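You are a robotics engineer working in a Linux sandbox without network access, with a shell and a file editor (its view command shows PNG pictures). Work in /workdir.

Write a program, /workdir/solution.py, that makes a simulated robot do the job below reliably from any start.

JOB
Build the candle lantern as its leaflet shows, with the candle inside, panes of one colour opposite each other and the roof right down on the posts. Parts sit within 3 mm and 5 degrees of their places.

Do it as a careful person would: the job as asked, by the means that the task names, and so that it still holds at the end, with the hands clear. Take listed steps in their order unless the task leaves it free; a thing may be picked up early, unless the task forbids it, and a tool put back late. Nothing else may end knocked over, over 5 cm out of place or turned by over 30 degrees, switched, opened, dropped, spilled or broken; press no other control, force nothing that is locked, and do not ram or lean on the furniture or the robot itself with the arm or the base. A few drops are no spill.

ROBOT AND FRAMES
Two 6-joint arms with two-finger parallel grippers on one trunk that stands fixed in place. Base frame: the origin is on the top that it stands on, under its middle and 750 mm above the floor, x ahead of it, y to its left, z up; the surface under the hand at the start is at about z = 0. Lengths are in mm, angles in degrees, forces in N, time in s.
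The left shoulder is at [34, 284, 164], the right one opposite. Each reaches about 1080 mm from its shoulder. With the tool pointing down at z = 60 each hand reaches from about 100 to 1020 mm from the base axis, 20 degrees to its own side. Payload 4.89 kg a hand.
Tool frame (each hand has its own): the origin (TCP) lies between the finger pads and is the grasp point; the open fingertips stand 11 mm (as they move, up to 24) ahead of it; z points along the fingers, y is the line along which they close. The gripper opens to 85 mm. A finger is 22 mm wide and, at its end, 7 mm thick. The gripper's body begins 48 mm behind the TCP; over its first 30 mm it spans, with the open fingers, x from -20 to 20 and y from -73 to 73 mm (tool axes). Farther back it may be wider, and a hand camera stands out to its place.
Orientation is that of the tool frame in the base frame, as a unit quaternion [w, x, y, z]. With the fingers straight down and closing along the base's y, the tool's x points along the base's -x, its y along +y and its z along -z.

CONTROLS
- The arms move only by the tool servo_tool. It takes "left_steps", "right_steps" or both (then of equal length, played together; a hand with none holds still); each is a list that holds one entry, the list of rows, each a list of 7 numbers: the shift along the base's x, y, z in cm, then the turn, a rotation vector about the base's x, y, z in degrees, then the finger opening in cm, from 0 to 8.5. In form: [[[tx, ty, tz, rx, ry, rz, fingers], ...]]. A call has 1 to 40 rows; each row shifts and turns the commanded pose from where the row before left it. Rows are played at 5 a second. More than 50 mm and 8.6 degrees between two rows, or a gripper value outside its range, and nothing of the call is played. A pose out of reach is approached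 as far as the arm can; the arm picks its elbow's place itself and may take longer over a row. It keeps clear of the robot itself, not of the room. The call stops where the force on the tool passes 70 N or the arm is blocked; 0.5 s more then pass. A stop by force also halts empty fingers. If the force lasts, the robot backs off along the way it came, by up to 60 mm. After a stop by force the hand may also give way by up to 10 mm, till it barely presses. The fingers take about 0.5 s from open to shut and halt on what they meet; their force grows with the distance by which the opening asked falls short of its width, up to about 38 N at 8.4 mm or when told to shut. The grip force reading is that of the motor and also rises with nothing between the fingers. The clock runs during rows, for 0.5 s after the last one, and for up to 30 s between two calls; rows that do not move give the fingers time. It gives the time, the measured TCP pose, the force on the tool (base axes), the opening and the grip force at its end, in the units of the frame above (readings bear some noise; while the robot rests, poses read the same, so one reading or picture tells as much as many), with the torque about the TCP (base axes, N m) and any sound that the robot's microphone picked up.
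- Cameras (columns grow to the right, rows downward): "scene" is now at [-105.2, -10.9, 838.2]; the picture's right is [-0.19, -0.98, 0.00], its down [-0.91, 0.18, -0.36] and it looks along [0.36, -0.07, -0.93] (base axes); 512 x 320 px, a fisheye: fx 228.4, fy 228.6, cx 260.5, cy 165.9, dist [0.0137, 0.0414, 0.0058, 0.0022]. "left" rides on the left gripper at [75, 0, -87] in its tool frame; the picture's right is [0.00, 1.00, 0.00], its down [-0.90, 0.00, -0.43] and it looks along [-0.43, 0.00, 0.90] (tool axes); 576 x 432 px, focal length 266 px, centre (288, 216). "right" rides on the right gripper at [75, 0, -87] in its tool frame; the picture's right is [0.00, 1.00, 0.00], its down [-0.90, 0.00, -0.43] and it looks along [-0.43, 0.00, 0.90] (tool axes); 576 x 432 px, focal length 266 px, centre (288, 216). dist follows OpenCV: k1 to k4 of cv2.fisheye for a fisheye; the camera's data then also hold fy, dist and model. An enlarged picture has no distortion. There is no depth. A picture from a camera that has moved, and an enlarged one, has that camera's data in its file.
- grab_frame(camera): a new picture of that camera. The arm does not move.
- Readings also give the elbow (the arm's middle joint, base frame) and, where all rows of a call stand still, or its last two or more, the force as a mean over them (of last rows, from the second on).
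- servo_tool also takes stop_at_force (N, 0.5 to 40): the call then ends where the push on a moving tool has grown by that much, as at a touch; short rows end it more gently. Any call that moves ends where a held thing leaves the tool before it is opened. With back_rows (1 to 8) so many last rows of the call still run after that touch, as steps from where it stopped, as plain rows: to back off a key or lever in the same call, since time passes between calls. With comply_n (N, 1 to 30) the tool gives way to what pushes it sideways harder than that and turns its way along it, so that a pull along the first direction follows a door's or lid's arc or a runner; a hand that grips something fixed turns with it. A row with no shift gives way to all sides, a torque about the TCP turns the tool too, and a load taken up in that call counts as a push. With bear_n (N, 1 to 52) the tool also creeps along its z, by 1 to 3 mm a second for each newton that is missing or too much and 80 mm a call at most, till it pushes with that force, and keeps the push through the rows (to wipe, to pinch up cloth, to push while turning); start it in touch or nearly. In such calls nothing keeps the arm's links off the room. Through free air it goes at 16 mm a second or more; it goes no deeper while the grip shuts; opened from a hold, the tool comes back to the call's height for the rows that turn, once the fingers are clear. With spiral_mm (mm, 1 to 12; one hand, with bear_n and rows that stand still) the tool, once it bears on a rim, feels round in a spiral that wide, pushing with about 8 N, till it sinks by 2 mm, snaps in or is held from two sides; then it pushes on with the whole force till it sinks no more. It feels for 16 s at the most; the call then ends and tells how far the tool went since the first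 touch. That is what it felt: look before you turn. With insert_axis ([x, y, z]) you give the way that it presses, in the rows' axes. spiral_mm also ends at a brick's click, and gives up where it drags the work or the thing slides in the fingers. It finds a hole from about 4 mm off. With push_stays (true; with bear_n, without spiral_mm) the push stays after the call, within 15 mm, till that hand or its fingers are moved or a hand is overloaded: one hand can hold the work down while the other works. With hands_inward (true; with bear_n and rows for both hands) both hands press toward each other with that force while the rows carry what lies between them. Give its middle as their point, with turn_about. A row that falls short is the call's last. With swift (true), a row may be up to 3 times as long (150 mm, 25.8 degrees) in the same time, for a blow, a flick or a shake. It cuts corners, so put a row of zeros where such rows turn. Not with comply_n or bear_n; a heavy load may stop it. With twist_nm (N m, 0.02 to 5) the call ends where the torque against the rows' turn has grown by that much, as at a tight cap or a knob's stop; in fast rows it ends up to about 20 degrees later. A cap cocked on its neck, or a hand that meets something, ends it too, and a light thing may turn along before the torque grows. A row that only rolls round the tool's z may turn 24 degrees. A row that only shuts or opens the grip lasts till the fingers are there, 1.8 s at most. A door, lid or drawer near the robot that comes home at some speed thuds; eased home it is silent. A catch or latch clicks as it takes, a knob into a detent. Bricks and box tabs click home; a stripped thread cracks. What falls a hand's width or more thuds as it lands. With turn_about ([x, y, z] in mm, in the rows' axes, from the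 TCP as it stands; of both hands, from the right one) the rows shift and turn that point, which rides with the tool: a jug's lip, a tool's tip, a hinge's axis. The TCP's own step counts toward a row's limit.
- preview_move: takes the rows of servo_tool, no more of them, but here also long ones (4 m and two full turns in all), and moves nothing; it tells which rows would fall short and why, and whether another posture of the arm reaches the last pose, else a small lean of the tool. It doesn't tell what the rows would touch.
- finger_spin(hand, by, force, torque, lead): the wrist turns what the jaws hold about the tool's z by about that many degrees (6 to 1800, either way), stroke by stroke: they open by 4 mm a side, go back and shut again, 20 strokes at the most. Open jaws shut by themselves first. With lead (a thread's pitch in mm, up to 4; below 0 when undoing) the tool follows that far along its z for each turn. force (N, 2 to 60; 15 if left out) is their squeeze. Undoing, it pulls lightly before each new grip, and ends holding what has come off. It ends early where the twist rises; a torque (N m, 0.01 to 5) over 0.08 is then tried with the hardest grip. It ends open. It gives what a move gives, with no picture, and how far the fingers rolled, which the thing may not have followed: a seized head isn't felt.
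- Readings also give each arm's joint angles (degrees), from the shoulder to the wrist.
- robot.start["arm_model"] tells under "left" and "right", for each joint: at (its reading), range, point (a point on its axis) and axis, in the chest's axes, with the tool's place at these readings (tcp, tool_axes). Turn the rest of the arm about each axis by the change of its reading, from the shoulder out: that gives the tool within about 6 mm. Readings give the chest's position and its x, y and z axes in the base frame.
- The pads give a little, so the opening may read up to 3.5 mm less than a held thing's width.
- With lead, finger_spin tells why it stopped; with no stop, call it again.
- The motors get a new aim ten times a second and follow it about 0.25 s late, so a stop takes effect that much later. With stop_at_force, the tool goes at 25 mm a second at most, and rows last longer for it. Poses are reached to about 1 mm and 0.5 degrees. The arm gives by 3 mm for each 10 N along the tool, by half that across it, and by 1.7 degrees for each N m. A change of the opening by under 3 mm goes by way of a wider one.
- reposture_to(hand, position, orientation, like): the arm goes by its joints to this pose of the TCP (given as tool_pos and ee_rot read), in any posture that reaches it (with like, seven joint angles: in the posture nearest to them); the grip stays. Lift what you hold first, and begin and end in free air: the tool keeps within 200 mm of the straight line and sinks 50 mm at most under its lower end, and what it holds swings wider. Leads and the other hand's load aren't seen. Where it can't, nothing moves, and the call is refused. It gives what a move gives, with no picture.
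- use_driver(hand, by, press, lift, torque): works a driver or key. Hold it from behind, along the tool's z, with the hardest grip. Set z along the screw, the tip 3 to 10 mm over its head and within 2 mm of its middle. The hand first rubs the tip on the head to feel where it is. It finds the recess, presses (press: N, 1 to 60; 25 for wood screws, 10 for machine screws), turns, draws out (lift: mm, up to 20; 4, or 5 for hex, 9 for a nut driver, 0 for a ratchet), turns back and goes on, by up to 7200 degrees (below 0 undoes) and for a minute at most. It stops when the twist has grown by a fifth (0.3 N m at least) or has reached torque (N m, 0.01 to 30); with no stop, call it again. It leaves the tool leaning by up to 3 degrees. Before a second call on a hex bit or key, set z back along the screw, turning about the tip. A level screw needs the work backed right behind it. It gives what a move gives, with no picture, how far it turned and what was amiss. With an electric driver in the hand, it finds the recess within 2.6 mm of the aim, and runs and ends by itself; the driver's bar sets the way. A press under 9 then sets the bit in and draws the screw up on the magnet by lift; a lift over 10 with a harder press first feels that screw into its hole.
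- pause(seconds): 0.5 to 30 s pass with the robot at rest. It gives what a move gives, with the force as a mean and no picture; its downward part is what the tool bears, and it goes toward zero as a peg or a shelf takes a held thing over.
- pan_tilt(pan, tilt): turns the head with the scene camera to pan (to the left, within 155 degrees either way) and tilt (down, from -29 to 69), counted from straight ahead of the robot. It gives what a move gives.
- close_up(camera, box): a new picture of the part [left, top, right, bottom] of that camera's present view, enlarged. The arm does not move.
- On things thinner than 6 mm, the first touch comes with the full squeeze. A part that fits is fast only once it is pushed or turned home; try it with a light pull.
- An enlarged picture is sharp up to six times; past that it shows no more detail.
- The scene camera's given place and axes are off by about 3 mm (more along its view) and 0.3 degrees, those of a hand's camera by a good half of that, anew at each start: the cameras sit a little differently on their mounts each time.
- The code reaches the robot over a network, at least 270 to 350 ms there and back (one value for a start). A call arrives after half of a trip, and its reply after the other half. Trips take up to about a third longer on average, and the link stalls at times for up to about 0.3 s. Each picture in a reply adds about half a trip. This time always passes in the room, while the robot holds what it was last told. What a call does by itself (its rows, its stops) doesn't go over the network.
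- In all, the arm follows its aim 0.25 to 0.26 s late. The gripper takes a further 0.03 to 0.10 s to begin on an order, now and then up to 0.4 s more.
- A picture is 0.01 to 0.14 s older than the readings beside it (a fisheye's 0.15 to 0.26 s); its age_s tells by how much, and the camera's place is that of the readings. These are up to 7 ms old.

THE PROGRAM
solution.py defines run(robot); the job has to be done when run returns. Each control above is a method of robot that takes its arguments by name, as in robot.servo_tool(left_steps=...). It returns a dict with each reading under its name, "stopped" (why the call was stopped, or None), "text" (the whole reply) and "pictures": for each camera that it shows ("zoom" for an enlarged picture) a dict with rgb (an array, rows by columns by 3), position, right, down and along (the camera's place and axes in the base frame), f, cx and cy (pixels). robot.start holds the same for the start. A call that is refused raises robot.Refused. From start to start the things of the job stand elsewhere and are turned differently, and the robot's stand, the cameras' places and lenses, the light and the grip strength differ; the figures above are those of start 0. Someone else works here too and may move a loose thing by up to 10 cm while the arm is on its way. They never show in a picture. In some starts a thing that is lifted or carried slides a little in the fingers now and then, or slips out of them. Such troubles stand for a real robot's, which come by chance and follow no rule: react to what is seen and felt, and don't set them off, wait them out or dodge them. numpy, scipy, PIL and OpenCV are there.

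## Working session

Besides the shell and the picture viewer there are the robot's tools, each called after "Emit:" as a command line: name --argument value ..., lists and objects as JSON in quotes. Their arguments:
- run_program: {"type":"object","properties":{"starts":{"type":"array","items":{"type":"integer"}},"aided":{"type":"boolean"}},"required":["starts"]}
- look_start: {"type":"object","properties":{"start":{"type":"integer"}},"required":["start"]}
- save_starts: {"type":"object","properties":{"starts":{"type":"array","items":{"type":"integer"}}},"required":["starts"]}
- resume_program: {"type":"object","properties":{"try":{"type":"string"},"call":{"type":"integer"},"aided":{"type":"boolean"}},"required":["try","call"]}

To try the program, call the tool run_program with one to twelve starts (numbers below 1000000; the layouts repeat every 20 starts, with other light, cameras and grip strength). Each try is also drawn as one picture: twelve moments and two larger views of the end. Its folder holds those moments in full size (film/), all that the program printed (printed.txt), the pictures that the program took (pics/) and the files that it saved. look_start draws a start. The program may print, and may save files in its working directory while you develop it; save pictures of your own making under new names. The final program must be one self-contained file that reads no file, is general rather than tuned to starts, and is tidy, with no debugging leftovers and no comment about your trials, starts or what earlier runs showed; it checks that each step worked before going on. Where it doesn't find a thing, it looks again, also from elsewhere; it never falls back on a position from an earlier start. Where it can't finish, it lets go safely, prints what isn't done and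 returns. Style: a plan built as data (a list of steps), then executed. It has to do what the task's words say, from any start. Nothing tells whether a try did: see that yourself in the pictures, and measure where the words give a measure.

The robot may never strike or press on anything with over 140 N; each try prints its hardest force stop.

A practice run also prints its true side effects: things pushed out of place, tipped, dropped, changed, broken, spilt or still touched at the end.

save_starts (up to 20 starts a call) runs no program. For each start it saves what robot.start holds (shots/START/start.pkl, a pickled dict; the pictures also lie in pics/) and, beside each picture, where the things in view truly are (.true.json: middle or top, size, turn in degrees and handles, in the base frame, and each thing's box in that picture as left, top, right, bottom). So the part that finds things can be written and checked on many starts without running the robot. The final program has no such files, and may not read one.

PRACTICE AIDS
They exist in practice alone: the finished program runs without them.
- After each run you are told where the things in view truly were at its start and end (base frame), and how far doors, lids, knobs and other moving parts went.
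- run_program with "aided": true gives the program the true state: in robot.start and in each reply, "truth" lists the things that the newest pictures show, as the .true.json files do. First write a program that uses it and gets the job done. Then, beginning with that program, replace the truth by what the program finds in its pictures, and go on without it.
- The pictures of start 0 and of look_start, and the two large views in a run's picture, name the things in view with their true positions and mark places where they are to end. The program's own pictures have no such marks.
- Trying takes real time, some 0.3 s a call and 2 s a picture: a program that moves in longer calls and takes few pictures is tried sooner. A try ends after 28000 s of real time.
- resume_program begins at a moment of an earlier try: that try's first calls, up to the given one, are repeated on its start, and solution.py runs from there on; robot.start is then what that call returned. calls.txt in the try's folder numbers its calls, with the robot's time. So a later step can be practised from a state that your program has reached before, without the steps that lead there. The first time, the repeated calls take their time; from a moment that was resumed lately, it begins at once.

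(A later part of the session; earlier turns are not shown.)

```bash
cd /workdir; cat src/e_room.py src/g_eyes.py
```

```text
# ---------------------------------------------------------------- room to move

CLUTTER_HEIGHT = 140        # whatever else is on the table may be this high, and twice that well beyond the kit
HALF_REACH = 540            # so much room is taken to be ahead of the robot
TRUNK = [Thing(Kind("trunk", (150, 60, 110), 180, [box("robot", 150, 60, 0, 110)]), upright(3, 0)),
         Thing(Kind("mast", (90, 40, 900), 180, [box("robot", 90, 40, 0, 300)]), upright(-65, 0))]
# Places for an idle arm: heading towards the other arm, reach, height.
RESTS = [(0, 400, 400), (-12, 400, 400), (-35, 400, 400), (0, 380, 620), (20, 380, 620), (40, 380, 620),
         (55, 330, 660)]
# Where the robot itself is in the way of a straight lift, the lift leans to one of these sides.
SLANTS = [turn(Z * angle) @ X * 60 for angle in range(0, 360, 45)]


def least_gap(centres, radii, other_centres, other_radii):
    gaps = length(centres[:, :, None] - other_centres[:, None]) - radii[:, None] - other_radii
    return gaps.min((1, 2))


@dataclass(eq=False)
class Leg:
    """Poses of one arm that lie close together, as above a part and at it."""
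    arm: Arm
    poses: list
    carried: np.ndarray
    cost: float = 0
    floor: float = CLUTTER_HEIGHT
    part: Thing = None
    note: object = None
    lift: tuple = None          # its start, its height and the balls of the loaded hand


class Room:
    """What is known to be free, and ways through it."""

    def __init__(self, robot):
        self.robot = robot
        self.arms = left, right = [Arm(robot, "left"), Arm(robot, "right")]
        self.base, block, rack = Thing(BASE), Thing(BLOCK), Thing(RACK)
        self.kit = [self.base, block, rack, Thing(CANDLE), Thing(ROOF)]
        self.kit += [Thing(POST, seat, block) for seat in BLOCK_SOCKETS]
        self.kit += [Thing(PANE, seat, rack) for seat in RACK_SLOTS]
        centres, radii = zip(*(arm.balls([arm.pose], hand_balls(arm.opening))[:2] for arm in self.arms))
        centres, radii = np.hstack(centres)[0], np.hstack(radii)
        self.front = max(HALF_REACH, (centres[:, 0] + radii).max())
        self.sides = [min(right.foot[1] - 120, (centres[:, 1] - radii).min() - 10),
                      max(left.foot[1] + 120, (centres[:, 1] + radii).max() + 10)]

    @property
    def things(self):
        return [thing for thing in self.kit if thing.found]

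    def held(self, arm):
        return next((thing for thing in self.kit if thing.on is arm), None)

    def nearest_foot(self, thing):
        """The level vector to the thing from the nearer of the arms' feet."""
        return min(((thing.pose.p - arm.foot) * [1, 1, 0] for arm in self.arms), key=length)

    def other(self, arm):
        return self.arms[arm is self.arms[0]]

    @staticmethod
    def rests(arm):
        return [arm.aim] + [arm.pose_in([-arm.side * heading, reach, z, 0, 0, 0]) for heading, reach, z in RESTS]

    def carried(self, arm):
        """Balls of the hand as it is now, with what it holds."""
        held = self.held(arm)
        return self.hand_with(held.kind, held.place) if held else hand_balls(arm.opening)

    def now(self, arm):
        """What a way for this arm has to allow for: its loaded hand and the other arm's pose."""
        return self.carried(arm), self.other(arm).aim

    @staticmethod
    def hand_with(kind, place):
        balls = kind.balls()
        return np.vstack([hand_balls(kind.width), np.column_stack([place(balls[:, :3]), balls[:, 3]])])

    def gaps(self, arm, poses, carried, floor=CLUTTER_HEIGHT, ignore=None):
        """For each pose the spare room (mm) to the surroundings, and that to the arm itself."""
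        centres, radii, link, possible = arm.balls(poses, carried)
        far = max([thing.pose.p[0] for thing in self.things if not thing.on], default=0)
        x, y, z = np.moveaxis(centres, -1, 0)
        ground = np.select([link <= UPPER, link <= WRIST], [-100, CLUTTER_HEIGHT], floor)
        gaps = [max(self.front, far + 150) - x, y - self.sides[0] - 8, self.sides[1] - y - 8,
                z - ground - CLUTTER_HEIGHT * np.clip((x - far - 120) / 100, 0, 1)]
        gaps += [part.distance(centres) - 8 for part in TRUNK]
        gaps += [thing.distance(centres) - np.where((link > SHOULDER) & (radii > 20), 8, 1)
                 for thing in self.things if thing is not ignore and not isinstance(thing.on, Arm)]
        own = [least_gap(centres[:, near], radii[near], centres[:, far], radii[far]) - spare for near, far, spare
               in ((link <= UPPER, link >= WRIST, 10), (link == FORE, link == HAND, 0))]
        return np.where(possible, [(np.min(gaps, 0) - radii).min(1), np.min(own, 0)], -100)

    def gaps_between(self, arm, poses, carried, other_pose):
        other = self.other(arm)
        return least_gap(*arm.balls(poses, carried)[:2], *other.balls([other_pose], self.carried(other))[:2]) - 5

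    def routes(self, arm, start, goal, carried, other_pose, ignore=None):
        """Clear ways from start to goal. Those that keep well off the robot come first."""
        def gaps(poses):
            outer, own = self.gaps(arm, poses, carried, ignore=ignore)
            return np.array([outer, np.minimum(own, self.gaps_between(arm, poses, carried, other_pose))])

        ends = gaps([start, goal])
        if ends[:, 1].min() < 0:
            return
        needed = np.minimum(ends.min(1) - 1, [0, 30])
        first, last = arm.stance(start), arm.stance(goal)
        top = max(first[2], last[2])
        ways = itertools.chain(
            [[]], ([start.at_height(z), goal.at_height(z)] for z in (top, top + 60)),
            ([arm.pose_in([at[0], reach, max(top, 280) + rise, *(first[3:] + last[3:]) / 2]) for at in stops]
             for rise in (0, 150) for reach in (450, 380, 520) for stops in ([(first + last) / 2], [first, last])),
            ([rest] for rest in self.rests(arm)[1:4]))
        tight = []
        for way in ways:
            spare = gaps(arm.path(start, way + [goal])).min(1)
            if (spare >= needed).all():
                yield way + [goal]
            elif (spare >= np.minimum(needed, 0)).all():
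                tight.append(way + [goal])
        yield from tight

    def route(self, *ends_and_surroundings):
        return next(self.routes(*ends_and_surroundings), None)

    def tops(self, arm, start, height, carried, other_pose, ignore=None):
        """The upper ends of clear straight ways between the start and that height, the upright one first."""
        @cache
        def spare(top):
            poses = arm.path(start, [top], 20)
            outer, own = self.gaps(arm, poses, carried, 0, ignore).min(1)
            return min(own, self.gaps_between(arm, poses, carried, other_pose).min(), own if top is plumb else outer)

        plumb = start.at_height(max(height, start.p[2]))
        if spare(plumb) >= 0:
            yield plumb
        yield from (top for top in sorted(map(plumb.shifted, SLANTS), key=spare, reverse=True) if spare(top) >= 0)

    def above(self, arm, pose, height):
        """A pose at that height to go down from to this one."""
        return next(self.tops(arm, pose, height, *self.now(arm)), pose.at_height(height))

    def rise(self, arm, *heights):
        """Takes the hand up to the first of the heights that has a clear way, else to the last."""
        tops = (top for height in heights for top in self.tops(arm, arm.aim, height, *self.now(arm)))
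        least = arm.aim.at_height(max(heights[-1], arm.aim.p[2]))
        arm.move(next((top for top in tops if arm.reaches([top])), least), step=25)

    def go_if_clear(self, arm, goal):
        way = next(filter(arm.reaches, self.routes(arm, arm.aim, goal, *self.now(arm))), None)
        return way is not None and arm.move(*way, rest=3)

    def travel(self, arm, goal):
        if not self.go_if_clear(arm, goal):
            raise Trouble(f"no clear way for the {arm.name} arm")

    def spread(self, heading, reach, z, lean):
        """Takes both arms to this stance, as far as there is a clear way."""
        goals = {arm: arm.pose_in([-arm.side * heading, reach, z, 0, lean, 0]) for arm in self.arms}
        for arm in self.arms * 2:
            if arm.aim is not goals[arm]:
                self.go_if_clear(arm, goals[arm])

    def clearing(self, arm, rest):
        """The way by which this arm steps aside, if it has to, and then the other's way to its rest; or None."""
        other = self.other(arm)
        if rest is other.aim:
            return [], []
        for aside in self.rests(arm):
            second = self.route(other, other.aim, rest, self.carried(other), aside)
            first = [] if aside is arm.aim else second and self.route(arm, arm.aim, aside, *self.now(arm))
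            if second and first is not None:
                return first, second
        return None

    def accepts(self, leg, first, second):
        """Whether there is a way to the leg after this clearing, and the robot itself finds it in reach."""
        arm, other = leg.arm, self.other(leg.arm)
        aside, rest = (first or [arm.aim])[-1], (second or [other.aim])[-1]
        third = self.route(arm, aside, leg.poses[0], hand_balls(0), rest)
        if third is None:
            return False
        first, second = arm.path(arm.aim, first, 300, 60), other.path(other.aim, second, 300, 60)
        third = arm.path(aside, third + leg.poses[1:], 150, 45)
        return in_reach(self.robot, {arm: first + [aside] * len(second) + third,
                                     other: [other.aim] * len(first) + second + [rest] * len(third)})

    def joins(self, legs, rest):
        """Whether the loaded hand has a clear way up from each leg and over to the next."""
        legs = [leg for leg in legs if leg.lift]
        tops = [next(self.tops(leg.arm, *leg.lift, rest, leg.part), None) for leg in legs]
        return all(tops) and all(self.route(leg.arm, start, goal, leg.lift[-1], rest, leg.part)
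                                 for leg, start, goal in zip(legs, tops, tops[1:]))

    def choose(self, options):
        """Of these tuples of legs the cheapest that has room, and the clearing for it; or None."""
        rests = {self.other(arm): [pose for pose in self.rests(arm) if pose is arm.aim
                                   or self.gaps(arm, [pose], self.carried(arm))[0, 0] >= 0] for arm in self.arms}

        @cache
        def prices(leg):
            """What it costs to be short of room, for each rest of the other arm."""
            outer, own = self.gaps(leg.arm, leg.poses, leg.carried, leg.floor, leg.part).min(1)
            found = np.full(len(rests[leg.arm]), np.inf)
            for k, rest in enumerate(rests[leg.arm] if min(outer, own) >= 0 else []):
                spare = min(own, self.gaps_between(leg.arm, leg.poses, leg.carried, rest).min())
                if spare >= 0:
                    found[k] = max(0, 40 - spare) + max(0, 4 - outer) + 1.5 * k
            return found

        clearing = cache(self.clearing)
        accepted = cache(lambda leg, rest: clearing(leg.arm, rest) and self.accepts(leg, *clearing(leg.arm, rest)))
        queue = [(sum(leg.cost for leg in legs), index, -1) for index, legs in enumerate(options)]
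        heapq.heapify(queue)
        while queue:
            cost, index, k = heapq.heappop(queue)
            legs = options[index]
            arm = legs[0].arm
            if k < 0:
                if all(np.isfinite(prices(leg)).any() for leg in legs):
                    for k, price in enumerate(sum(prices(leg) for leg in legs)):
                        if np.isfinite(price):
                            heapq.heappush(queue, (cost + price, index, k))
            elif all(accepted(leg, rests[arm][k]) for leg in legs) and self.joins(legs, rests[arm][k]):
                return legs, *clearing(arm, rests[arm][k])
        return None

    def arrange(self, options):
        """Chooses among the tuples of legs and gets the other arm out of the way. Gives the legs, or None."""
        choice = self.choose(options)
        if options and not choice:
            self.spread(*RESTS[0], 0)
            choice = self.choose(options)
        if not choice:
            return None
        legs, *ways = choice
        for arm, way in zip((legs[0].arm, self.other(legs[0].arm)), ways):
            if way:
                arm.move(*way, rest=3)
        return legs

# ---------------------------------------------------------------- keeping track of the things

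# So much of a thing's outline has to be where it should be: to find it, to follow it, to follow it in the hand,
# and to feel for a lost pane, which shows little from afar.
SEEN, SURE, HELD, GLIMPSED = 0.65, 0.55, 0.45, 0.35
BEYOND_DOUBT = 0.75         # the same, to take something for a pane that may lie anyhow
# Stances to look over the table from, one after the other: heading towards the other arm, reach, height, lean.
LOOKOUTS = [(0, 404, 430, 28), (-12, 400, 400, 0), (-35, 400, 430, 28), (0, 440, 500, 40)]
# Close views of one point from several sides: yaws to choose from, distance, offset in the picture.
MOUNT_VIEWS = [((0, 15, -15), 270, 0), ((75, 60, 45, 90, 30), 270, 0.25), ((-75, -60, -45, -90, -30), 270, 0.25),
               ((0, 15, -15), 250, -0.35)]
SEARCH_VIEWS = [((0, 15, -15, 30, -30), 290, 0), ((75, 60, 45, 90, 30), 320, 0.55),
                ((75, 60, 45, 90, 30), 320, -0.5), ((0, 15, -15, 30, -30), 310, -0.45)]


def on_table(thing, span):
    """Spans for the fit of a thing that can only slide and turn where it stands; a roof may sit high on the posts."""
    return [span, span, 4 if thing.kind is ROOF and thing.on else 0, 0, 0, 0 if thing.kind is CANDLE else span]


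def merit(found):
    return found.support * min(1, len(found.edges.points) / 24) if found.edges else 0


class Eyes:
    """Keeps the room's things where the cameras show them."""

    def __init__(self, room):
        self.room, self.robot = room, room.robot

    def look(self, arm, *things):
        """A view from the hand, enlarged on these things."""
        if not things:
            return View(self.robot.grab_frame(camera=arm.name)["pictures"][arm.name], arm)
        whole = View(self.robot.start["pictures"][arm.name], arm)
        corners = [thing.corners for thing in self.room.things if thing in things or thing.on in things]
        pixels = np.clip(whole.project(np.vstack(corners)), 0, whole.size)
        half = whole.size / 2 * np.clip(((np.ptp(pixels, axis=0) + 40) / whole.size).max(), 0.4, 1)
        middle = np.clip((pixels.min(0) + pixels.max(0)) / 2, half, whole.size - half)
        frame = [int(value) for value in (*(middle - half), *(middle + half))]
        return View(self.robot.close_up(camera=arm.name, box=frame)["pictures"]["zoom"], arm)

    def overview(self):
        """The middle of the head camera's view, which shows the table."""
        return View(self.robot.close_up(camera="scene", box=[156, 50, 356, 250])["pictures"]["zoom"])

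    def survey(self, wanted):
        """Finds what stands on the table, looking from more and more places until the wanted things are found."""
        room, chart = self.room, Chart()
        self.robot.pan_tilt(pan=0, tilt=69)
        for lookout in LOOKOUTS:
            room.spread(*lookout)
            held = [room.held(arm) for arm in room.arms if room.held(arm)]
            for view in [self.look(arm) for arm in room.arms] + [self.overview()]:
                chart.add(view, room.arms, held)
            if lookout is LOOKOUTS[0] and not room.things:
                room.sides = [side * max(side * y, side * chart.open_to(side * 400, side))
                              for y, side in zip(room.sides, (-1, 1))]
            missing = [thing for thing in room.kit if not thing.on and not self.locate(thing, chart) and wanted(thing)]
            if not missing and self.tell_colours(chart):
                return
        raise Trouble(f"cannot find the {missing[0].kind.name}" if missing else "cannot tell the panes' colours")

    def locate(self, thing, chart):
        """Puts the thing where the chart's views show it, and tells whether they do."""
        kept, room = thing.place, self.room
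        others = [other for other in room.things if other is not thing and not other.on]

        def seen_at(holder, place, span):
            thing.on, thing.place = holder, place
            if not holder and any(other.distance(thing.middle) < 0 for other in others):
                return Fit(place)
            fits = [fit(view, room.things, thing, on_table(thing, span)) for view, *_ in chart.views]
            return max(fits, key=lambda one: merit(one) + 0.25 * (merit(one) > SEEN and bool(one.edges.view.hand)))

        guesses = [(holder, seat, 5, chance) for (holder, seat), chance in thing.chances.items() if holder and not kept]
        if thing.kind not in (POST, PANE):
            # Of the turns that look alike, only the one nearest to its last keeps a holder's seats told apart.
            signs, symmetry = signs_of(thing, room.kit), thing.kind.symmetry
            yaws = wrap(np.arange(0, symmetry, 6), symmetry) + (kept.yaw if kept else 0)
            guesses += [(None, pose, 12, score) for pose, score in chart.places(signs, yaws, kept and (kept.p, 140))]
            if kept:
                guesses += [(None, kept, 4, score + 0.05) for _, score in chart.places(signs, yaws[:1], (kept.p, 8), 1)]
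        sights = [(seen_at(holder, place, span), score, holder, place) for holder, place, span, score in guesses]
        least = GLIMPSED if thing.kind is PANE else SEEN
        sights = [(merit(found) + score, holder, place if holder else found.pose)
                  for found, score, holder, place in sights if merit(found) > least and score > 0.4]
        _, thing.on, thing.place = max(sights, key=lambda sight: sight[0], default=(0, None, kept))
        if kept and length(thing.place.p - kept.p) < 10 and angle_between(thing.place, kept) < 7:
            thing.place = kept      # from afar this is no move, and it may have been measured from close by
        return bool(sights)

    def tell_colours(self, chart):
        """The two warmer of the panes are the amber ones. Tells whether the colours are known."""
        panes = [thing for thing in self.room.kit if thing.kind is PANE]
        if not panes[0].colour:
            warmth = np.array([chart.warmth(pane) for pane in panes])
            if not np.diff(np.sort(warmth))[1] > 0.2 or np.isnan(warmth).any():
                return False
            for pane, value in zip(panes, warmth):
                pane.colour = "amber" if value > np.median(warmth) else "blue"
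        return True

    def track(self, view, thing):
        """Measures anew where the thing stands."""
        near, far = (fit(view, self.room.things, thing, on_table(thing, span)) for span in (2, 11))
        found = far if far.support > near.support + 0.08 else near
        if found.support < SURE:
            raise Trouble(f"the {thing.kind.name} is not where it was")
        thing.pose = found.pose

    def confirm(self, view, thing):
        """Makes sure, from too close to measure well, that the thing has stayed where it was."""
        found = fit(view, self.room.things, thing, on_table(thing, 2))
        if found.support < 0.3 or length((found.pose.p - thing.pose.p)[:2]) > 3.5:
            raise Trouble(f"the {thing.kind.name} has moved")

    def follow_slide(self, view, part, swing=0):
        """Measures how far the held part has slid along the fingers since it was taken, and how it has swung."""
        arm, kept, fits, flat = part.on, part.place, [], part.kind is ROOF
        for slide in range(0, 37, 6):
            part.place = kept.at_height(part.taken + slide)
            fits.append(fit(view, self.room.things, part, [2 * flat, 0, 3.5, 0, swing, 0], arm.pose, ends=not flat))
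        part.place = kept
        scores = np.array([one.contrast - 0.02 * angle_between(one.pose, part.pose) for one in fits])
        # What shows through a pane may be clearer than its own end, so there the shortest likely slide counts.
        found = fits[np.argmax(scores >= scores.max() * (0.65 if part.kind is PANE else 1))]
        if found.support > HELD:
            place = arm.pose.inverse() * found.pose
            swung = Pose(R=(place * kept.inverse()).R)
            slide = swung.inverse()(place.p)[2] - part.taken
            slide *= slide > 1.5
            part.place = swung * kept.at_height(part.taken + slide)
            part.taken = part.place.p[2] - slide

    def follow_shift(self, view, part):
        """Measures how far the held part has shifted along the fingers' pads."""
        found = fit(view, self.room.things, part, [5, 0, 0, 0, 0, 0], ends=part.kind is PANE)
        if found.support > HELD and length(found.pose.p - part.pose.p) > 1:
            part.pose = found.pose

    def views_round(self, arm, point, sides, *things):
        """Views of a point from these sides, as far as there is room; enlarged on these things."""
        views = []
        for yaws, distance, offset in sides:
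            target = CAMERA_MOUNT(unit(np.array([offset, -0.12, 1])) * distance)
            options = []
            for (i, yaw), (j, lean) in itertools.product(enumerate(yaws), enumerate((15, 5, 25, 35))):
                pose = hand_pose(point, yaw, lean) * Pose(-target)
                cost = 2 * i + 3 * j + 0.03 * abs(arm.stance(pose)[1] - 420)
                options.append([Leg(arm, [pose], hand_balls(WIDE_OPEN), cost)])
            for leg in self.room.arrange(options) or []:
                self.room.travel(arm, leg.poses[0])
                views.append(self.look(arm, *things))
        return views

    def best_fit(self, views, pane, poses):
        """The best fit of the pane from these first guesses, other than on top of another thing."""
        others = [thing for thing in self.room.things if thing is not pane]
        fits = [fit_freely(views, others, replace(pane, place=pose, on=None)) for pose in poses]
        fits = [found for found in fits
                if all(length(other.middle - Thing(PANE, found.pose).middle) > 12 for other in others)]
        return max(fits, key=lambda found: found.support, default=Fit(poses[0]))

    def seek(self, pane):
        """Looks from close by for a lost pane. It may have dropped into a seat, or lie or lean anyhow."""
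        room, views = self.room, []
        for arm in sorted(room.arms, key=lambda arm: length(arm.foot - pane.last_seen)):
            if len(views) < 3:
                views += self.views_round(arm, [*pane.last_seen[:2], 28], SEARCH_VIEWS)
        seats = [Thing(PANE, seat, holder) for holder, seat in pane.chances]
        others = [thing for thing in room.things if thing is not pane]
        if views:
            poses = likely_panes(views, others, pane.colour, pane.last_seen) + [seat.pose for seat in seats]
            found = self.best_fit(views, pane, poses)
            if found.support > BEYOND_DOUBT:
                fallen = Thing(FALLEN_PANE, found.pose)
                seen = next((seat for seat in seats if length(seat.middle - fallen.middle) < 10), fallen)
                pane.kind, pane.place, pane.on = seen.kind, seen.place, seen.on
        if not pane.found:
            raise Trouble("cannot find the pane")

    def follow_swivel(self, pane):
        """Measures with both hands' cameras how a pane hangs that is held by its edges."""
        poses = [pane.on.pose.nudged([0, 0, 0, 0, angle, 0]) * pane.place for angle in (0, 8, -8, 16, -16, 26, -26)]
        found = self.best_fit([self.look(arm) for arm in self.room.arms], pane, poses)
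        if found.support < HELD:
            raise Trouble("the pane is not seen in the fingers")
        pane.pose = found.pose

    def calibrate(self, arm):
        """Finds how the camera sits on the hand, if it can view the base from several sides."""
        room, base = self.room, self.room.base
        views = self.views_round(arm, base.pose(28 * Z), MOUNT_VIEWS, base)
        if len(views) < 3:
            return
        for spans in ([10, 10, 5, 0, 0, 6], on_table(base, 2)):
            for view in views:
                view.camera = view.tool * arm.mount
            fits = [fit(view, room.things, base, spans) for view in views]
            fits = [found for found in fits if found.support > SURE]
            if len(fits) < 3:
                raise Trouble("the base is not where it was")
            arm.mount, base.place = adjust_mount(CAMERA_MOUNT, fits)
        arm.calibrated = True
```

```bash
cd /workdir; cat src/h_work.py src/i_plan.py
```

```text
# ---------------------------------------------------------------- taking and placing

LOOK_HEIGHT = 185           # of the tool, at the least, to look at a part
CLEAR_HEIGHT = 360          # of the tool, to be above all that stands on the table
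FIRST_LIFT = 25             # after which a part is looked at in the fingers
# Where a part does not go into its seat it is tried so far aside: along and across the fingers' pads.
PROBES = [(0, 0), (1.5, 0), (-1.5, 0), (0, 1.5), (0, -1.5), (3, 0), (-3, 0)]
LONG_SLIDE = 10             # a part that has slid so far in the fingers is taken anew
DRAW = 38                   # by so much a holder may be drawn away from an arm's foot
BITE = 8                    # by so much the fingertips reach past the middle of a pane that they hold by its edges
FEEL = 15                   # from so high above that they feel for what the pane lies on
STAND_OFF = Pose(-60 * Z)   # of a hand, before it takes over a pane and after it has given one
ATTEMPTS = 6


class Jam(Trouble):
    """A part does not go into its seat."""


def carry_height(hold):
    """Of the tool, so that the part's foot is clear of the posts and of all else on the table."""
    return CLUTTER_HEIGHT + 16 + hold.p[2]


def looking(pose):
    """The pose of the tool from which it looks at a part before going down to this one."""
    return pose.at_height(max(LOOK_HEIGHT, pose.p[2] + 70))


def holds_on(kind):
    """Poses of the tool on a part of this kind, each with its cost."""
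    return [(hand_pose(Z * (kind.grip_height + rise + abs(lean) * (0.2 if kind is ROOF else 0)), 0, lean),
             abs(lean) * (1 if lean > 0 else 1.5) + rise)
            for lean, rise in itertools.product(range(-32, kind.most_lean + 1, 8), kind.rises)]


def edge_holds():
    """Poses of the tool on the long edges of a pane, each with its cost. They leave its foot free."""
    tip = fingertip(FALLEN_PANE.width)
    for height, angle, side in itertools.product((48, 60, 72, 84), range(42, 91, 8), (1, -1)):
        hold = hand_pose(Z * height, 90, side * angle)
        past = -(side * hold([(11, 0, tip), (-11, 0, tip)])[:, 1]).min()
        yield hold.shifted(side * (past - BITE) * Y), abs(angle - 90) + 0.3 * abs(height - 60)


def meetings(pane, taker, hold):
    """Poses in free air for the hand that holds a pane's edges and the one that takes its foot; the easiest first."""
    pairs = []
    for x, yaw, tilt, face, side in itertools.product((350, 290), (0, 20, -20, 40, -40), range(35, 80, 10),
                                                      QUARTERS[::2], QUARTERS[::2]):
        pose = upright(x, 0, 280, yaw) * Pose(R=turn(-taker.side * tilt * X)) * Pose(-PANE.size[2] / 2 * Z)
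        pair = pose * face * END_OVER_END * pane.place.inverse(), pose * side * hold
        if all(abs(hand_angles(one)[0]) < 135 and one.R[2, 2] < -0.15 for one in pair):
            pairs.append((100 * max(one.R[2, 2] for one in pair) + 0.2 * abs(yaw) - 0.1 * x, pair))
    return [pair for _, pair in sorted(pairs, key=lambda entry: entry[0])]


def legs_to(arm, part, holder, seats, hold, cost=0):
    """Legs down to the part in each of these seats, from each side; their notes are seat and hold."""
    legs, height = [], carry_height(hold)
    hand, loaded = hand_balls(part.kind.opening), Room.hand_with(part.kind, hold.inverse())
    for seat, yaw in itertools.product(seats, range(0, 360, part.kind.symmetry)):
        place = seat * upright(0, 0, 0, yaw)
        pose = Thing(part.kind, place, holder).pose * hold
        _, reach, _, twist, _, _ = arm.stance(pose)
        if abs(hand_angles(pose)[0]) < 125:
            poses = [pose.at_height(height), looking(pose), pose.shifted(40 * Z), pose.shifted(-2 * Z)]
            strain = 0.05 * abs(hand_angles(pose)[0]) + 0.03 * abs(twist) + 0.05 * abs(reach - 420)
            legs.append(Leg(arm, poses, hand, cost + strain, 2, part, (place, hold),
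                            (pose.shifted(FIRST_LIFT * Z), height, loaded)))
    return legs


def gripped(arm, kind):
    return max(kind.width - 3.5, 1.2) < arm.width < kind.width + 2.5


class Builder:
    """Carries out the steps of the plan."""

    def __init__(self, robot):
        self.robot, self.room = robot, Room(robot)
        self.eyes, self.base = Eyes(self.room), self.room.base
        self.built = []
        self.homes = {}             # where a holder stood before it was drawn out
        self.origin = None          # holder and seat that the part in hand came from

    @contextmanager
    def reported(self, what):
        """Trouble ends the block and is printed."""
        try:
            yield
        except (Trouble, self.robot.Refused) as trouble:
            print(f"{what}: {trouble}")

    def carry_out(self, step):
        for attempt in range(ATTEMPTS):
            with self.reported(step.text):
                if attempt or not self.built:
                    self.take_stock()
                return self.transfer(step)
        raise Trouble(f"it failed {ATTEMPTS} times")

    def take_stock(self):
        """Takes the hands up and finds where everything is."""
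        for arm in self.room.arms:
            self.back_off(arm)
        strays = [part for part in self.room.kit if part.kind in (PANE, FALLEN_PANE) and not part.on]
        for pane in strays:
            pane.kind = PANE
            if pane.found:
                pane.lose()
        needed = [part.on or part for part in self.room.kit if part.kind.width and part not in self.built + strays]
        self.eyes.survey(lambda thing: thing is self.base or thing in needed)
        for arm in self.room.arms:
            if (arm.in_doubt or not arm.calibrated) and not self.room.held(arm):
                arm.in_doubt = False
                self.eyes.calibrate(arm)
        for pane in strays:
            self.eyes.seek(pane)

    def back_off(self, arm):
        """Takes the hand up, clear of the table's things, and notes if it has lost its part."""
        part = self.room.held(arm)
        least = carry_height(part.place.inverse()) if part else LOOK_HEIGHT
        self.room.rise(arm, CLEAR_HEIGHT, least)
        if part and not gripped(arm, part.kind):
            part.lose()
        if not self.room.held(arm):
            arm.opening = WIDE_OPEN

    def transfer(self, step):
        """Brings a part into its seat: the one in hand, else the one that is hardest to reach."""
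        room = self.room
        seats = [seat for seat in step.seats if all(length(seat.p - part.place.p) > 1 for part in self.built)]
        for pane in [part for part in room.kit if part.kind is FALLEN_PANE]:
            if not pane.on:
                self.pick_up(pane)
            self.hand_over(pane, seats)
        parts = [part for part in room.kit if (part.kind, part.colour) == (step.kind, step.colour)
                 and part not in self.built]
        part = min(parts, key=lambda one: 0 if one.on in (self.base, *room.arms) else length(room.nearest_foot(one)))
        legs = room.arrange(self.options(part, seats))
        if not legs:
            self.draw_out(part)
            raise Trouble("no arm had room for it")
        arm = legs[0].arm
        if part.on is not arm:
            self.take(arm, part, *legs[0].note)
            self.lift(arm, part)
        try:
            self.put(arm, part, self.base, legs[-1].note[0])
        except Jam:
            arm.in_doubt = True
            self.put(arm, part, *self.origin)
            raise
        self.check(arm, part)
        self.built.append(part)

    def takes(self, part):
        """For each arm and hold, the legs to the part where it stands."""
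        for arm, (hold, cost) in itertools.product(self.room.arms, holds_on(part.kind)):
            if arm.calibrated:
                yield arm, hold, legs_to(arm, part, part.on, [part.place], hold, cost)

    def options(self, part, seats):
        """Legs to take the part, unless it is in hand, and to put it into one of the seats."""
        if isinstance(part.on, Arm):
            return [[leg] for leg in legs_to(part.on, part, self.base, seats, part.place.inverse())]
        return [pair for arm, hold, legs in self.takes(part)
                for pair in itertools.product(legs, legs_to(arm, part, self.base, seats, hold))]

    def draw_out(self, part):
        """Slides the part's block or rack a little away from the arm's foot, with another part as a handle."""
        room, holder = self.room, part.on
        if holder in (None, self.base, *room.arms):
            return
        stroke = DRAW - length(holder.place.p - self.homes.setdefault(holder, holder.place.p))
        outline = holder.pose(border(*holder.kind.size[:2], 10) + rectangle(*holder.kind.size[:2], 10))
        others = [thing for thing in room.things if holder not in (thing, thing.on)]
        shifts = [turn(Z * angle) @ unit(room.nearest_foot(part)) * stroke for angle in (0, 25, -25, 50, -50)]
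        shifts = [shift for shift in shifts if all(other.distance(outline + shift).min() > 4 for other in others)]
        if stroke < 6 or not shifts:
            return
        handles = [thing for thing in room.things if thing.on is holder and thing is not part]
        for leg in room.arrange([[leg] for one in handles for *_, legs in self.takes(one) for leg in legs]) or []:
            self.take(leg.arm, leg.part, *leg.note)
            start = leg.arm.pose.p
            try:
                leg.arm.move(leg.arm.aim.shifted(shifts[0]), step=3, touch=22)
            finally:
                holder.place = holder.place.shifted((leg.arm.pose.p - start) * [1, 1, 0])
                self.release(leg.arm, leg.part, *self.origin)

    @staticmethod
    def lower(arm, goal):
        """Goes down through what should be free air, feeling for anything in the way."""
        if not arm.move(goal, step=5, touch=8):
            raise Trouble(f"the {arm.name} hand met something on its way down")
        arm.settle(goal)

    def take(self, arm, part, place, hold):
        kind, source = part.kind, (part.on, part.place)
        holder = part if kind is ROOF else part.on or part
        part.place, arm.opening = place, WIDE_OPEN
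        self.room.travel(arm, looking(part.pose * hold))
        self.eyes.track(self.eyes.look(arm, holder), holder)
        arm.opening = kind.opening
        for rise in (45, 0):
            self.lower(arm, (part.pose * hold).shifted(rise * Z))
            self.eyes.confirm(self.eyes.look(arm, holder), holder)
        arm.set_fingers(0)
        if not gripped(arm, kind):
            arm.set_fingers(kind.opening)
            part.lose()
            part.chances[source] = part.chances.get(source, 1) - 0.5
            raise Trouble(f"the fingers missed the {kind.name}")
        grip = part.pose.inverse() * arm.pose       # the fingers centre the part and square it up
        self.origin, part.chances = (part.on, part.place), {source: 1}
        part.hold_in(arm, hand_pose(grip.p * [1, 0, 1], 0, hand_angles(grip)[1]).inverse())

    def pick_up(self, pane):
        """Lifts a fallen pane by its edges. Where it lies flat, the fingertips first touch what it lies on."""
        room, kind = self.room, pane.kind
        raised = FEEL * Z * (abs(pane.pose.R[2, 1]) > 0.8)
        places = [place.shifted(raised) for place in (pane.pose, pane.pose * END_OVER_END)]
        closing = np.vstack([hand_balls(kind.opening), hand_balls(kind.width - 8)])
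        legs = room.arrange([[replace(leg, carried=closing, cost=leg.cost + 150 * (1 + leg.poses[0].R[2, 2]))]
                             for arm, (hold, cost) in itertools.product(room.arms, edge_holds())
                             for leg in legs_to(arm, pane, None, places, hold, cost) if leg.poses[0].R[2, 2] < -0.6])
        if not legs:
            self.draw_out(min((thing for thing in room.things if thing.kind is PANE),
                              key=lambda neighbour: length(neighbour.middle - pane.middle)))
            raise Trouble("no arm had room for the fallen pane")
        arm, (place, hold) = legs[0].arm, legs[0].note
        pane.place, arm.opening = place.shifted(-raised), kind.opening
        room.travel(arm, looking(place * hold))
        for rise in (45, FEEL):
            self.eyes.confirm(self.eyes.look(arm), pane)
            self.lower(arm, (pane.pose * hold).shifted(rise * Z))
        arm.move(pane.pose * hold, step=1, touch=4)
        arm.set_fingers(0)
        if not gripped(arm, kind):
            arm.set_fingers(kind.opening)
            raise Trouble("the fingers missed the fallen pane")
        self.origin = None, pane.place
        pane.hold_in(arm, arm.pose.inverse() * pane.pose)
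        arm.move(arm.aim.shifted(FIRST_LIFT * Z), step=5)
        self.back_off(arm)
        if not pane.on:
            raise Trouble("the fallen pane has left the fingers")

    def hand_over(self, pane, seats):
        """Passes a pane that is held by its edges to the other hand, in a hold that suits one of the seats."""
        room, giver, taker = self.room, pane.on, self.room.other(pane.on)
        room.spread(*RESTS[0], 0)
        choice = room.choose([[leg] for hold, cost in holds_on(PANE)
                              for leg in legs_to(taker, Thing(PANE), self.base, seats, hold, cost)])
        if not choice:
            raise Trouble(f"the {taker.name} arm has no room to put the pane in")
        hold, taker.opening = choice[0][0].note[1], 2 * PANE.opening
        for given, taken in meetings(pane, taker, hold):
            if (room.gaps(taker, [taken, taken * STAND_OFF], room.carried(taker)).min() >= 0
                    and room.go_if_clear(giver, given) and room.go_if_clear(taker, taken * STAND_OFF)):
                break
        else:
            raise Trouble("the hands have no room to meet")
        grip = (given * pane.place).inverse() * taken
        self.eyes.follow_swivel(pane)
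        taker.settle(pane.pose * grip * STAND_OFF)
        self.lower(taker, pane.pose * grip)
        taker.set_fingers(0)
        passed = gripped(taker, PANE)
        if passed:
            pane.kind = PANE
            pane.hold_in(taker, hold.inverse())
            holder, seat = next(iter(pane.chances))
            self.origin = holder, min(legs_to(taker, pane, holder, [seat], hold), key=lambda leg: leg.cost).note[0]
        free = giver if passed else taker
        free.set_fingers(WIDE_OPEN if passed else 2 * PANE.opening)
        free.move(free.aim * STAND_OFF, step=15)
        room.spread(*RESTS[0], 0)
        if not passed:
            raise Trouble("the other hand missed the pane")

    def lift(self, arm, part):
        """Eases the part off its seat and makes sure that it has come along."""
        arm.move(arm.aim.shifted(FIRST_LIFT * Z), step=10, rest=2)
        self.inspect(arm, part)
        if part.slide > LONG_SLIDE:
            self.set_down(arm, part, *self.origin)
            raise Trouble(f"the {part.kind.name} slid in the fingers")

    def inspect(self, arm, part, *in_sight, sideways=False, swing=0):
        """Measures where the held part is in the fingers, and where the things in sight are."""
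        if not gripped(arm, part.kind):
            raise Trouble(f"the {part.kind.name} has left the fingers")
        view = self.eyes.look(arm, part, *in_sight)
        if sideways:
            self.eyes.follow_shift(view, part)
        else:
            self.eyes.follow_slide(view, part, swing)
        for thing in in_sight:
            self.eyes.track(view, thing)

    def put(self, arm, part, holder, seat):
        kind = part.kind
        depth = holder and holder.kind.depth or kind.depth
        in_sight = [holder] if holder and kind is not ROOF else []

        def goal():
            return Thing(kind, seat, holder).pose * part.place.inverse()

        height = carry_height(part.place.inverse())
        for probe in PROBES:
            if kind.swing or not any(probe):        # a swing shows only from high up, with the foot clear of its seat
                self.room.rise(arm, height)
                part.chances[holder, seat] = 1
                self.room.travel(arm, self.room.above(arm, goal().shifted(FIRST_LIFT * Z), height))
                self.inspect(arm, part, *in_sight, swing=kind.swing)
            self.lower(arm, goal().shifted((depth + 15) * Z))
            self.inspect(arm, part, *in_sight, sideways=any(probe) and not kind.swing)
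            short = self.insert(arm, part, goal().shifted(turn(Z * hand_angles(goal())[0]) @ [*probe, 0]), depth)
            if not holder or short < np.clip(0.55 * depth, 3.5, 25):
                return self.release(arm, part, holder, seat)
            if depth + 1 < short < depth + 10:      # it bears on the seat's rim, so it has slid
                part.place = part.place.shifted((short - depth) * Z)
            arm.move(arm.aim.shifted(12 * Z), step=6)
        raise Jam(f"the {kind.name} does not go into its seat")

    @staticmethod
    def insert(arm, part, goal, depth):
        """Lowers the held part until it bears, and tells how far short of the goal that is."""
        if arm.move(goal.shifted((depth + 4) * Z), step=2, touch=6):
            arm.settle(arm.aim)
            stages = [(depth - 7, 1.5, part.kind.press), (5, 5, 12), (-10 - part.slide, 1.5, 10)]
            if all(arm.move(goal.shifted(rise * Z), step=step, touch=force)
                   for rise, step, force in stages if rise < arm.aim.p[2] - goal.p[2]):
                raise Trouble(f"the {part.kind.name} found nothing to bear on")
        return arm.pose.p[2] - goal.p[2]

    def set_down(self, arm, part, holder=None, seat=None):
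        """Lowers the part straight down until it bears, and lets go."""
        arm.move(arm.aim.shifted(-(part.pose.p[2] + 4) * Z), step=2.5, touch=6)
        self.release(arm, part, holder, seat)

    @staticmethod
    def release(arm, part, holder, seat):
        arm.set_fingers(part.kind.opening)
        part.on, part.place = holder, seat
        arm.move(arm.aim.shifted(50 * Z), step=15)
        arm.opening = WIDE_OPEN
        arm.move(arm.aim.at_height(max(LOOK_HEIGHT + 15, arm.aim.p[2] + 25)), rest=3)

    def check(self, arm, part):
        """Looks from above the lantern whether the part sits in its place."""
        self.room.go_if_clear(arm, arm.aim.shifted((self.base.pose.p - part.pose.p) * [1, 1, 0]))
        view = self.eyes.look(arm, self.base)
        if part.kind is not ROOF:
            self.eyes.track(view, self.base)
        found = fit(view, self.room.things, part, [2, 2, 8, 0, 0, 0])
        if found.support < 0.45:
            raise Trouble(f"the {part.kind.name} is not seen in its place")
        if found.pose.p[2] - part.pose.p[2] > max(4, part.kind.depth / 3):
            raise Trouble(f"the {part.kind.name} is not right down")

    def withdraw(self):
        """Puts back what is still in hand, or else sets it down, and takes the hands clear."""
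        def put_back(arm, part):
            self.put(arm, part, *self.origin)

        for arm, way in itertools.product(self.room.arms, (put_back, self.set_down)):
            with self.reported(f"Clearing the {arm.name} hand"):
                self.back_off(arm)
                if self.room.held(arm):
                    way(arm, self.room.held(arm))
        with self.reported("Parking the arms"):
            self.room.spread(*RESTS[0], 0)



# ---------------------------------------------------------------- the plan

@dataclass
class Step:
    text: str
    kind: Kind
    seats: list             # in the base's axes; any free one will do
    colour: str = ""


PLAN = [Step("candle into the round recess", CANDLE, [RECESS]),
        *(Step(f"post {n} into a corner socket", POST, BASE_SOCKETS) for n in (1, 2, 3, 4)),
        *(Step(f"amber pane {n} between the posts", PANE, GROOVES[0::2], "amber") for n in (1, 2)),
        *(Step(f"blue pane {n} between the posts", PANE, GROOVES[1::2], "blue") for n in (1, 2)),
        Step("roof down on the posts", ROOF, [POST_TOPS])]


def run(robot):
    builder, steps = Builder(robot), list(PLAN)
    try:
        while steps:
            builder.carry_out(steps[0])
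            steps.pop(0)
        print("The lantern is built.")
    except Trouble as trouble:
        print(f"Giving up, as {trouble}. Not done: " + "; ".join(step.text for step in steps))
    builder.withdraw()
```

```bash
cd /workdir; cat dbg.py x_fall.py logs.py ed.py; head -60 runs/054_start321/notes.txt | cut -c1-220
```

```text
# ======== debug layer ========
import pickle, time, traceback
LOG=[]; NOTES=[]; CTX={'tag':'','room':None,'step':''}
TN={'lantern base':BASE,'post block':BLOCK,'pane block':RACK,'lantern candle':CANDLE,'lantern roof':ROOF,'lantern post':POST,'lantern pane':PANE}
def note(*a):
    s=' '.join(str(np.round(x,1)) if isinstance(x,(np.ndarray,float)) else str(x) for x in a)
    NOTES.append(f"[{len(LOG)-1} t={CTX.get('t',0):.0f}] "+s)
class Spy:
    def __init__(s,r): s.r=r; s.start=r.start; s.Refused=r.Refused
    def __getattr__(s,n):
        f=getattr(s.r,n)
        def call(**k):
            rep=f(**k); CTX['t']=rep.get('t',CTX.get('t',0))
            if n in('grab_frame','close_up'):
                room=CTX['room']; pic=list(rep['pictures'].values())[0]
                h={a.name:a for a in room.arms}.get(k['camera'])
                d={q:v for q,v in pic.items() if q!='rgb'}; d['png']=cv2.imencode('.png',pic['rgb'])[1]
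                things=[(t.kind.name,t.colour,t.pose.p,t.pose.R,'arm' if isinstance(t.on,Arm) else t.on and t.on.kind.name) for t in room.things]
                LOG.append(dict(tag=CTX['tag'],step=CTX['step'],hand=h and h.name,tool=h and (h.pose.p,h.pose.R),width=h and h.width,pic=d,truth=rep.get('truth',[]),things=things,
                    arms=[(a.pose.p,a.pose.R) for a in room.arms],mount=h and (h.mount.p,h.mount.R),keys=list(rep)[:40] if len(LOG)<4 else None))
            elif n=='servo_tool' and rep['stopped'] and 'as much as was asked' not in rep['stopped']: note('STOPPED',rep['stopped'][:150])
            elif n=='preview_move' and 'every row is in reach' not in rep['text']: note('REFUSED',list(k),len(list(k.values())[0][0]),rep['text'][:260].replace('\n',' '))
            return rep
        return call
def true_of(t):
    c=[u for u in LOG[-1]['truth'] if TN.get(u['name']) is (PANE if t.kind is FALLEN_PANE else t.kind)] if LOG else []
    return min(c,key=lambda u:length(u['centre']-t.middle)) if c else None
def err(t,R=np.eye(3)):
    u=true_of(t)
    return 'unseen' if u is None else f"{np.round((t.middle-u['centre'])@R,1)} yaw {wrap(t.pose.yaw-u['yaw'],t.kind.symmetry)*(t.kind is not CANDLE):.1f} tilt {u['tilt']}"
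def wrap_method(cls,name,before=None,after=None,static=False):
    f=getattr(cls,name)
    def g(*a,**k):
        old=CTX['tag']
        if before: before(*a,**k)
        try: r=f(*a,**k)
        finally: CTX['tag']=old
        if after: after(r,*a,**k)
        return r
    setattr(cls,name,staticmethod(g) if static else g)
def tag(s):
    def b(*a,**k): CTX['tag']=s
    return b
_fit=fit; FITS=[]
def fit(*a,**k):
    r=_fit(*a,**k); FITS.append(r); del FITS[:-7]; return r
wrap_method(Eyes,'survey',tag('survey'),lambda r,s,*a:note('survey',np.array(s.room.sides),[(t.kind.name[-4:],np.round(t.pose.p[:2]).tolist(),round(t.pose.yaw)) for t in s.room.things if not t.on],[t.colour[:1] for t in s.room.kit if t.kind is PANE]))
wrap_method(Eyes,'calibrate',tag('cal'),lambda r,s,arm:note('cal',arm.name,(CAMERA_MOUNT.inverse()*arm.mount).p,[round(float(f.support),2) for f in FITS[-4:]],err(s.room.base)))
_track=Eyes.track
def track(s,view,t):
    p=t.place
    try: _track(s,view,t)
    finally: note(' track',CTX['tag'],t.kind.name[-5:],[round(float(f.support),2) for f in FITS[-2:]],len(FITS[-1].edges.points) if FITS[-1].edges else 0,'moved',float(length(t.place.p-p.p)),'err',err(t,turn(Z*hand_angles(view.tool)[0])))
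Eyes.track=track
_confirm=Eyes.confirm
def confirm(s,view,t):
    try: _confirm(s,view,t)
    finally: note(' confirm',t.kind.name[-5:],round(float(FITS[-1].support),2),float(length(FITS[-1].pose.p-t.pose.p)))
Eyes.confirm=confirm
def _wrapslide(name):
    f0=getattr(Eyes,name)
    def slide(s,view,t,*a):
        u=true_of(t); R=view.tool.R; e0=u and (u['centre']-t.middle)@R; p=t.pose.p; f0(s,view,t,*a)
        F=FITS[-7:] if name=='follow_slide' else FITS[-1:]
        f=next(o for o in F if o.contrast>=(.65 if t.kind is PANE else 1)*max(q.contrast for q in F))
        note(' slide'+'L'*(CTX['tag']=='lift'),t.kind.name,'lean',round(hand_angles(view.tool)[1]),'true',e0,'tilt',u and u['tilt'],'fit',((f.pose.p-p)@R)[::2],round(float(f.support),2),'used',((t.pose.p-p)@R)[::2],'w',t.on.width)
    setattr(Eyes,name,slide)
_wrapslide('follow_slide'); _wrapslide('follow_shift')
def b_take(s,arm,part,place,hold):
    CTX['tag']='take'; note('TAKE',part.kind.name,arm.name,part.pose.p[:2],np.round(hand_angles(Thing(part.kind,place,part.on).pose*hold)),'h',hold.p[2])
wrap_method(Builder,'take',b_take)
wrap_method(Builder,'put',tag('put'))
wrap_method(Builder,'lift',tag('lift'))
wrap_method(Builder,'check',tag('check'),lambda r,s,arm,part:note(' check',part.kind.name,round(float(FITS[-1].support),2),FITS[-1].pose.p-part.pose.p,'err',err(part)))
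wrap_method(Builder,'insert',None,lambda r,arm,part,goal,depth:note(' insert' if r<np.clip(.55*depth,3.5,25) else ' JAM',part.kind.name,(arm.pose.p-goal.p)@turn(Z*hand_angles(goal)[0]),arm.force),static=True)
def tilt_of(t): return round(float(np.degrees(np.arccos(abs(t.pose.R[2,2])))))
_best=Eyes.best_fit
def best(s,views,pane,poses):
    f=_best(s,views,pane,poses); t=Thing(PANE,f.pose)
    note(' BEST',CTX['tag'],len(views),'sup',round(float(f.support),2),t.middle,tilt_of(t),'err',err(t),'moved',float(length(t.middle-pane.middle)) if pane.found else None,angle_between(t.pose,pane.pose) if pane.found else None); return f
Eyes.best_fit=best
wrap_method(Eyes,'seek',tag('seek'),lambda r,s,p:note(' seek',p.kind.name,p.on and p.on.kind.name))
wrap_method(Builder,'pick_up',tag('pick'),lambda r,s,p:note(' picked',p.on and (p.on.name,p.on.width,np.round(hand_angles(p.on.pose)),np.round(p.place.inverse().p,1),round(np.degrees(np.arccos(-p.place.R[2,2]))))))
wrap_method(Builder,'hand_over',tag('over'),lambda r,s,p,seats:note(' passed',p.on.name,p.on.width))
def b_step(s,step): CTX['step']=step.text
wrap_method(Builder,'carry_out',b_step)
_read=Arm.read
def read(s,reply): _read(s,reply); s.force=np.array(reply.get(f"{s.name}_mean force", reply[f"{s.name}_force"]))
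Arm.read=read
_init=Room.__init__
def init(s,robot): _init(s,robot); CTX['room']=s
Room.__init__=init
_print=print
def print(*a): note('PRINT',*a); _print(*a)
_run=run
def run(robot):
    try: _run(Spy(robot))
    except Exception: note(traceback.format_exc()); _print(traceback.format_exc()[-600:])
    finally:
        note('cpu',time.process_time())
        pickle.dump(LOG,open('log.pkl','wb')); open('notes.txt','w').write('\n'.join(NOTES)+'\n')
# test: each pane is let go once above the rack
DROPPED=set(); RNG=[]
_lift0=Builder.lift
def lift0(b,arm,part):
    _lift0(b,arm,part)
    if part.kind is not PANE or CTX['step'] in DROPPED: return
    DROPPED.add(CTX['step'])
    if not RNG: RNG.append(np.random.default_rng(int(abs(b.robot.start['left_force'][0])*1000+b.robot.start['left_tool_pos'][0]*10)))
    rng=RNG[0]
    if rng.random()<0.25:
        b.room.rise(arm,250); g=arm.aim.shifted([*rng.uniform(0,40,2),0]); b.room.go_if_clear(arm,Pose(g.p,turn(Z*rng.uniform(-30,30))@g.R))
    else:
        b.room.rise(arm,arm.aim.p[2]+rng.uniform(10,125))
        arm.move(arm.aim.nudged([0,rng.uniform(-2,2),0,rng.choice([-1,1])*rng.uniform(2,4),0,rng.uniform(-2,2)]))
    arm.set_fingers(30); arm.move(arm.aim.shifted(40*Z),rest=4); arm.set_fingers(0)
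    raise Trouble('DROP')
Builder.lift=lift0
import pickle,cv2,numpy as np,glob,re
from PIL import Image
def load(run):
    L=pickle.load(open(run+'/log.pkl','rb'))
    for i,l in enumerate(L): l['i']=i; l['run']=run.split('/')[-1]
    return L
def rgb(l): return cv2.imdecode(l['pic']['png'],1)
def sheet(ims,nc,out='pics/a.png',size=(576,432),labels=None):
    o=[]
    for k,im in enumerate(ims):
        im=cv2.resize(im,size,interpolation=cv2.INTER_AREA) if size else im.copy()
        if labels: cv2.putText(im,labels[k],(5,16),0,.5,(255,255,0),1)
        o.append(im)
    while len(o)%nc: o.append(o[0]*0)
    Image.fromarray(np.vstack([np.hstack(o[k:k+nc]) for k in range(0,len(o),nc)])).save(out)
RUNS=sorted(glob.glob('runs/011_*')+glob.glob('runs/014_*'))
SURVEYS=sorted(r for r in glob.glob('runs/015_*')+glob.glob('runs/016_*') if '36' not in r)
def sub(f,a,b,n=1):
    s=open(f).read(); assert a in s,(f,a); open(f,'w').write(s.replace(a,b,n))
[2 t=12] survey [-644.  736.] [('base', [226.0, -158.0], -21), ('lock', [385.0, 121.0], -9), ('rack', [260.0, -356.0], -67), ('ndle', [23.0, -209.0], -12), ('roof', [247.0, 39.0], 6)] ['a', 'b', 'b', 'a']
[5 t=40] cal left [ 0.  -0.4  1.8] [0.99, 1.0, 1.0, 0.99] [-0.2  0.2  0. ] yaw -0.0 tilt 0
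[8 t=63] cal right [ 0.6 -0.4 -0.9] [0.99, 1.0, 0.99, 1.0] [-0.4  0.   0. ] yaw 0.1 tilt 0
[8 t=63] TAKE candle right [  22.7 -208.6] [78. 32.  0.] h 38.0
[9 t=70]  track take andle [0.56, 1.0] 74 moved 4.4 err [ 0.6  0.5 -0.5] yaw 0.0 tilt 0
[10 t=80]  confirm andle 1.0 0.3
[11 t=88]  confirm andle 1.0 0.4
[12 t=92]  slideL candle lean 32 true [-13.9  -0.4  20.5] tilt 1 fit [-0.   8.8] 0.4 used [0. 0.] w 39.0
[13 t=98]  slide candle lean 32 true [-14.5  -0.5  20.8] tilt 1 fit [ 0.  -2.9] 0.4 used [0. 0.] w 39.0
[13 t=98]  track put base [1.0, 1.0] 24 moved 0.5 err [0.2 0.5 0. ] yaw 0.2 tilt 0
[13 t=105] PRINT candle into the round recess: the right hand met something on its way down
[16 t=116] survey [-644.  736.] [('base', [224.0, -155.0], -21), ('lock', [385.0, 121.0], -9), ('rack', [260.0, -356.0], -67), ('roof', [247.0, 39.0], 6)] ['a', 'b', 'b', 'a']
[17 t=125]  slide candle lean 32 true [-13.3  -0.5  21.4] tilt 1 fit [-0.  -2.9] 0.4 used [0. 0.] w 39.0
[17 t=125]  track put base [1.0, 1.0] 24 moved 0.6 err [0.8 0.5 0. ] yaw 0.3 tilt 0
[17 t=131] PRINT candle into the round recess: the right hand met something on its way down
[20 t=142] survey [-644.  736.] [('base', [224.0, -155.0], -21), ('lock', [385.0, 121.0], -9), ('rack', [260.0, -356.0], -67), ('roof', [247.0, 39.0], 6)] ['a', 'b', 'b', 'a']
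[21 t=150]  slide candle lean 32 true [-14.1  -0.2  21.2] tilt 1 fit [ 0.  -2.9] 0.4 used [0. 0.] w 39.0
[21 t=150]  track put base [1.0, 1.0] 24 moved 0.2 err [0.6 0.5 0. ] yaw 0.6 tilt 0
[21 t=157] PRINT candle into the round recess: the right hand met something on its way down
[24 t=168] survey [-644.  736.] [('base', [224.0, -155.0], -20), ('lock', [385.0, 121.0], -9), ('rack', [260.0, -356.0], -67), ('roof', [247.0, 39.0], 6)] ['a', 'b', 'b', 'a']
[25 t=177]  slide candle lean 32 true [-13.3  -0.4  21. ] tilt 1 fit [ 0.  -2.8] 0.4 used [0. 0.] w 39.0
[25 t=177]  track put base [1.0, 1.0] 24 moved 0.3 err [0.9 0.4 0. ] yaw 0.3 tilt 0
[25 t=183] PRINT candle into the round recess: the right hand met something on its way down
[28 t=194] survey [-644.  736.] [('base', [224.0, -155.0], -21), ('lock', [385.0, 121.0], -9), ('rack', [260.0, -356.0], -67), ('roof', [247.0, 39.0], 6)] ['a', 'b', 'b', 'a']
[29 t=203]  slide candle lean 32 true [-13.6   0.2  20.7] tilt 0 fit [-0.  -2.9] 0.4 used [0. 0.] w 39.0
[29 t=203]  track put base [1.0, 1.0] 24 moved 0.4 err [0.5 0.4 0. ] yaw 0.2 tilt 0
[29 t=209] PRINT candle into the round recess: the right hand met something on its way down
[32 t=220] survey [-644.  736.] [('base', [224.0, -155.0], -21), ('lock', [385.0, 121.0], -9), ('rack', [260.0, -356.0], -67), ('roof', [247.0, 39.0], 6)] ['a', 'b', 'b', 'a']
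[33 t=229]  slide candle lean 32 true [-14.2  -0.5  23. ] tilt 1 fit [-0.  -3.4] 0.3 used [0. 0.] w 39.0
[33 t=229]  track put base [1.0, 1.0] 27 moved 0.5 err [ 0.7 -0.   0. ] yaw -0.2 tilt 0
[33 t=235] PRINT candle into the round recess: the right hand met something on its way down
[33 t=235] PRINT Giving up, as it failed 6 times. Not done: candle into the round recess; post 1 into a corner socket; post 2 into a corner socket; post 3 into a corner socket; post 4 into a corner socket; amber pane 1 b
[34 t=246]  slide candle lean 32 true [-14.7  -0.   23.3] tilt 0 fit [-0.   9.2] 0.3 used [0. 0.] w 39.0
[34 t=253] PRINT Clearing the right hand: the right hand met something on its way down
[34 t=296] cpu 14.7
```

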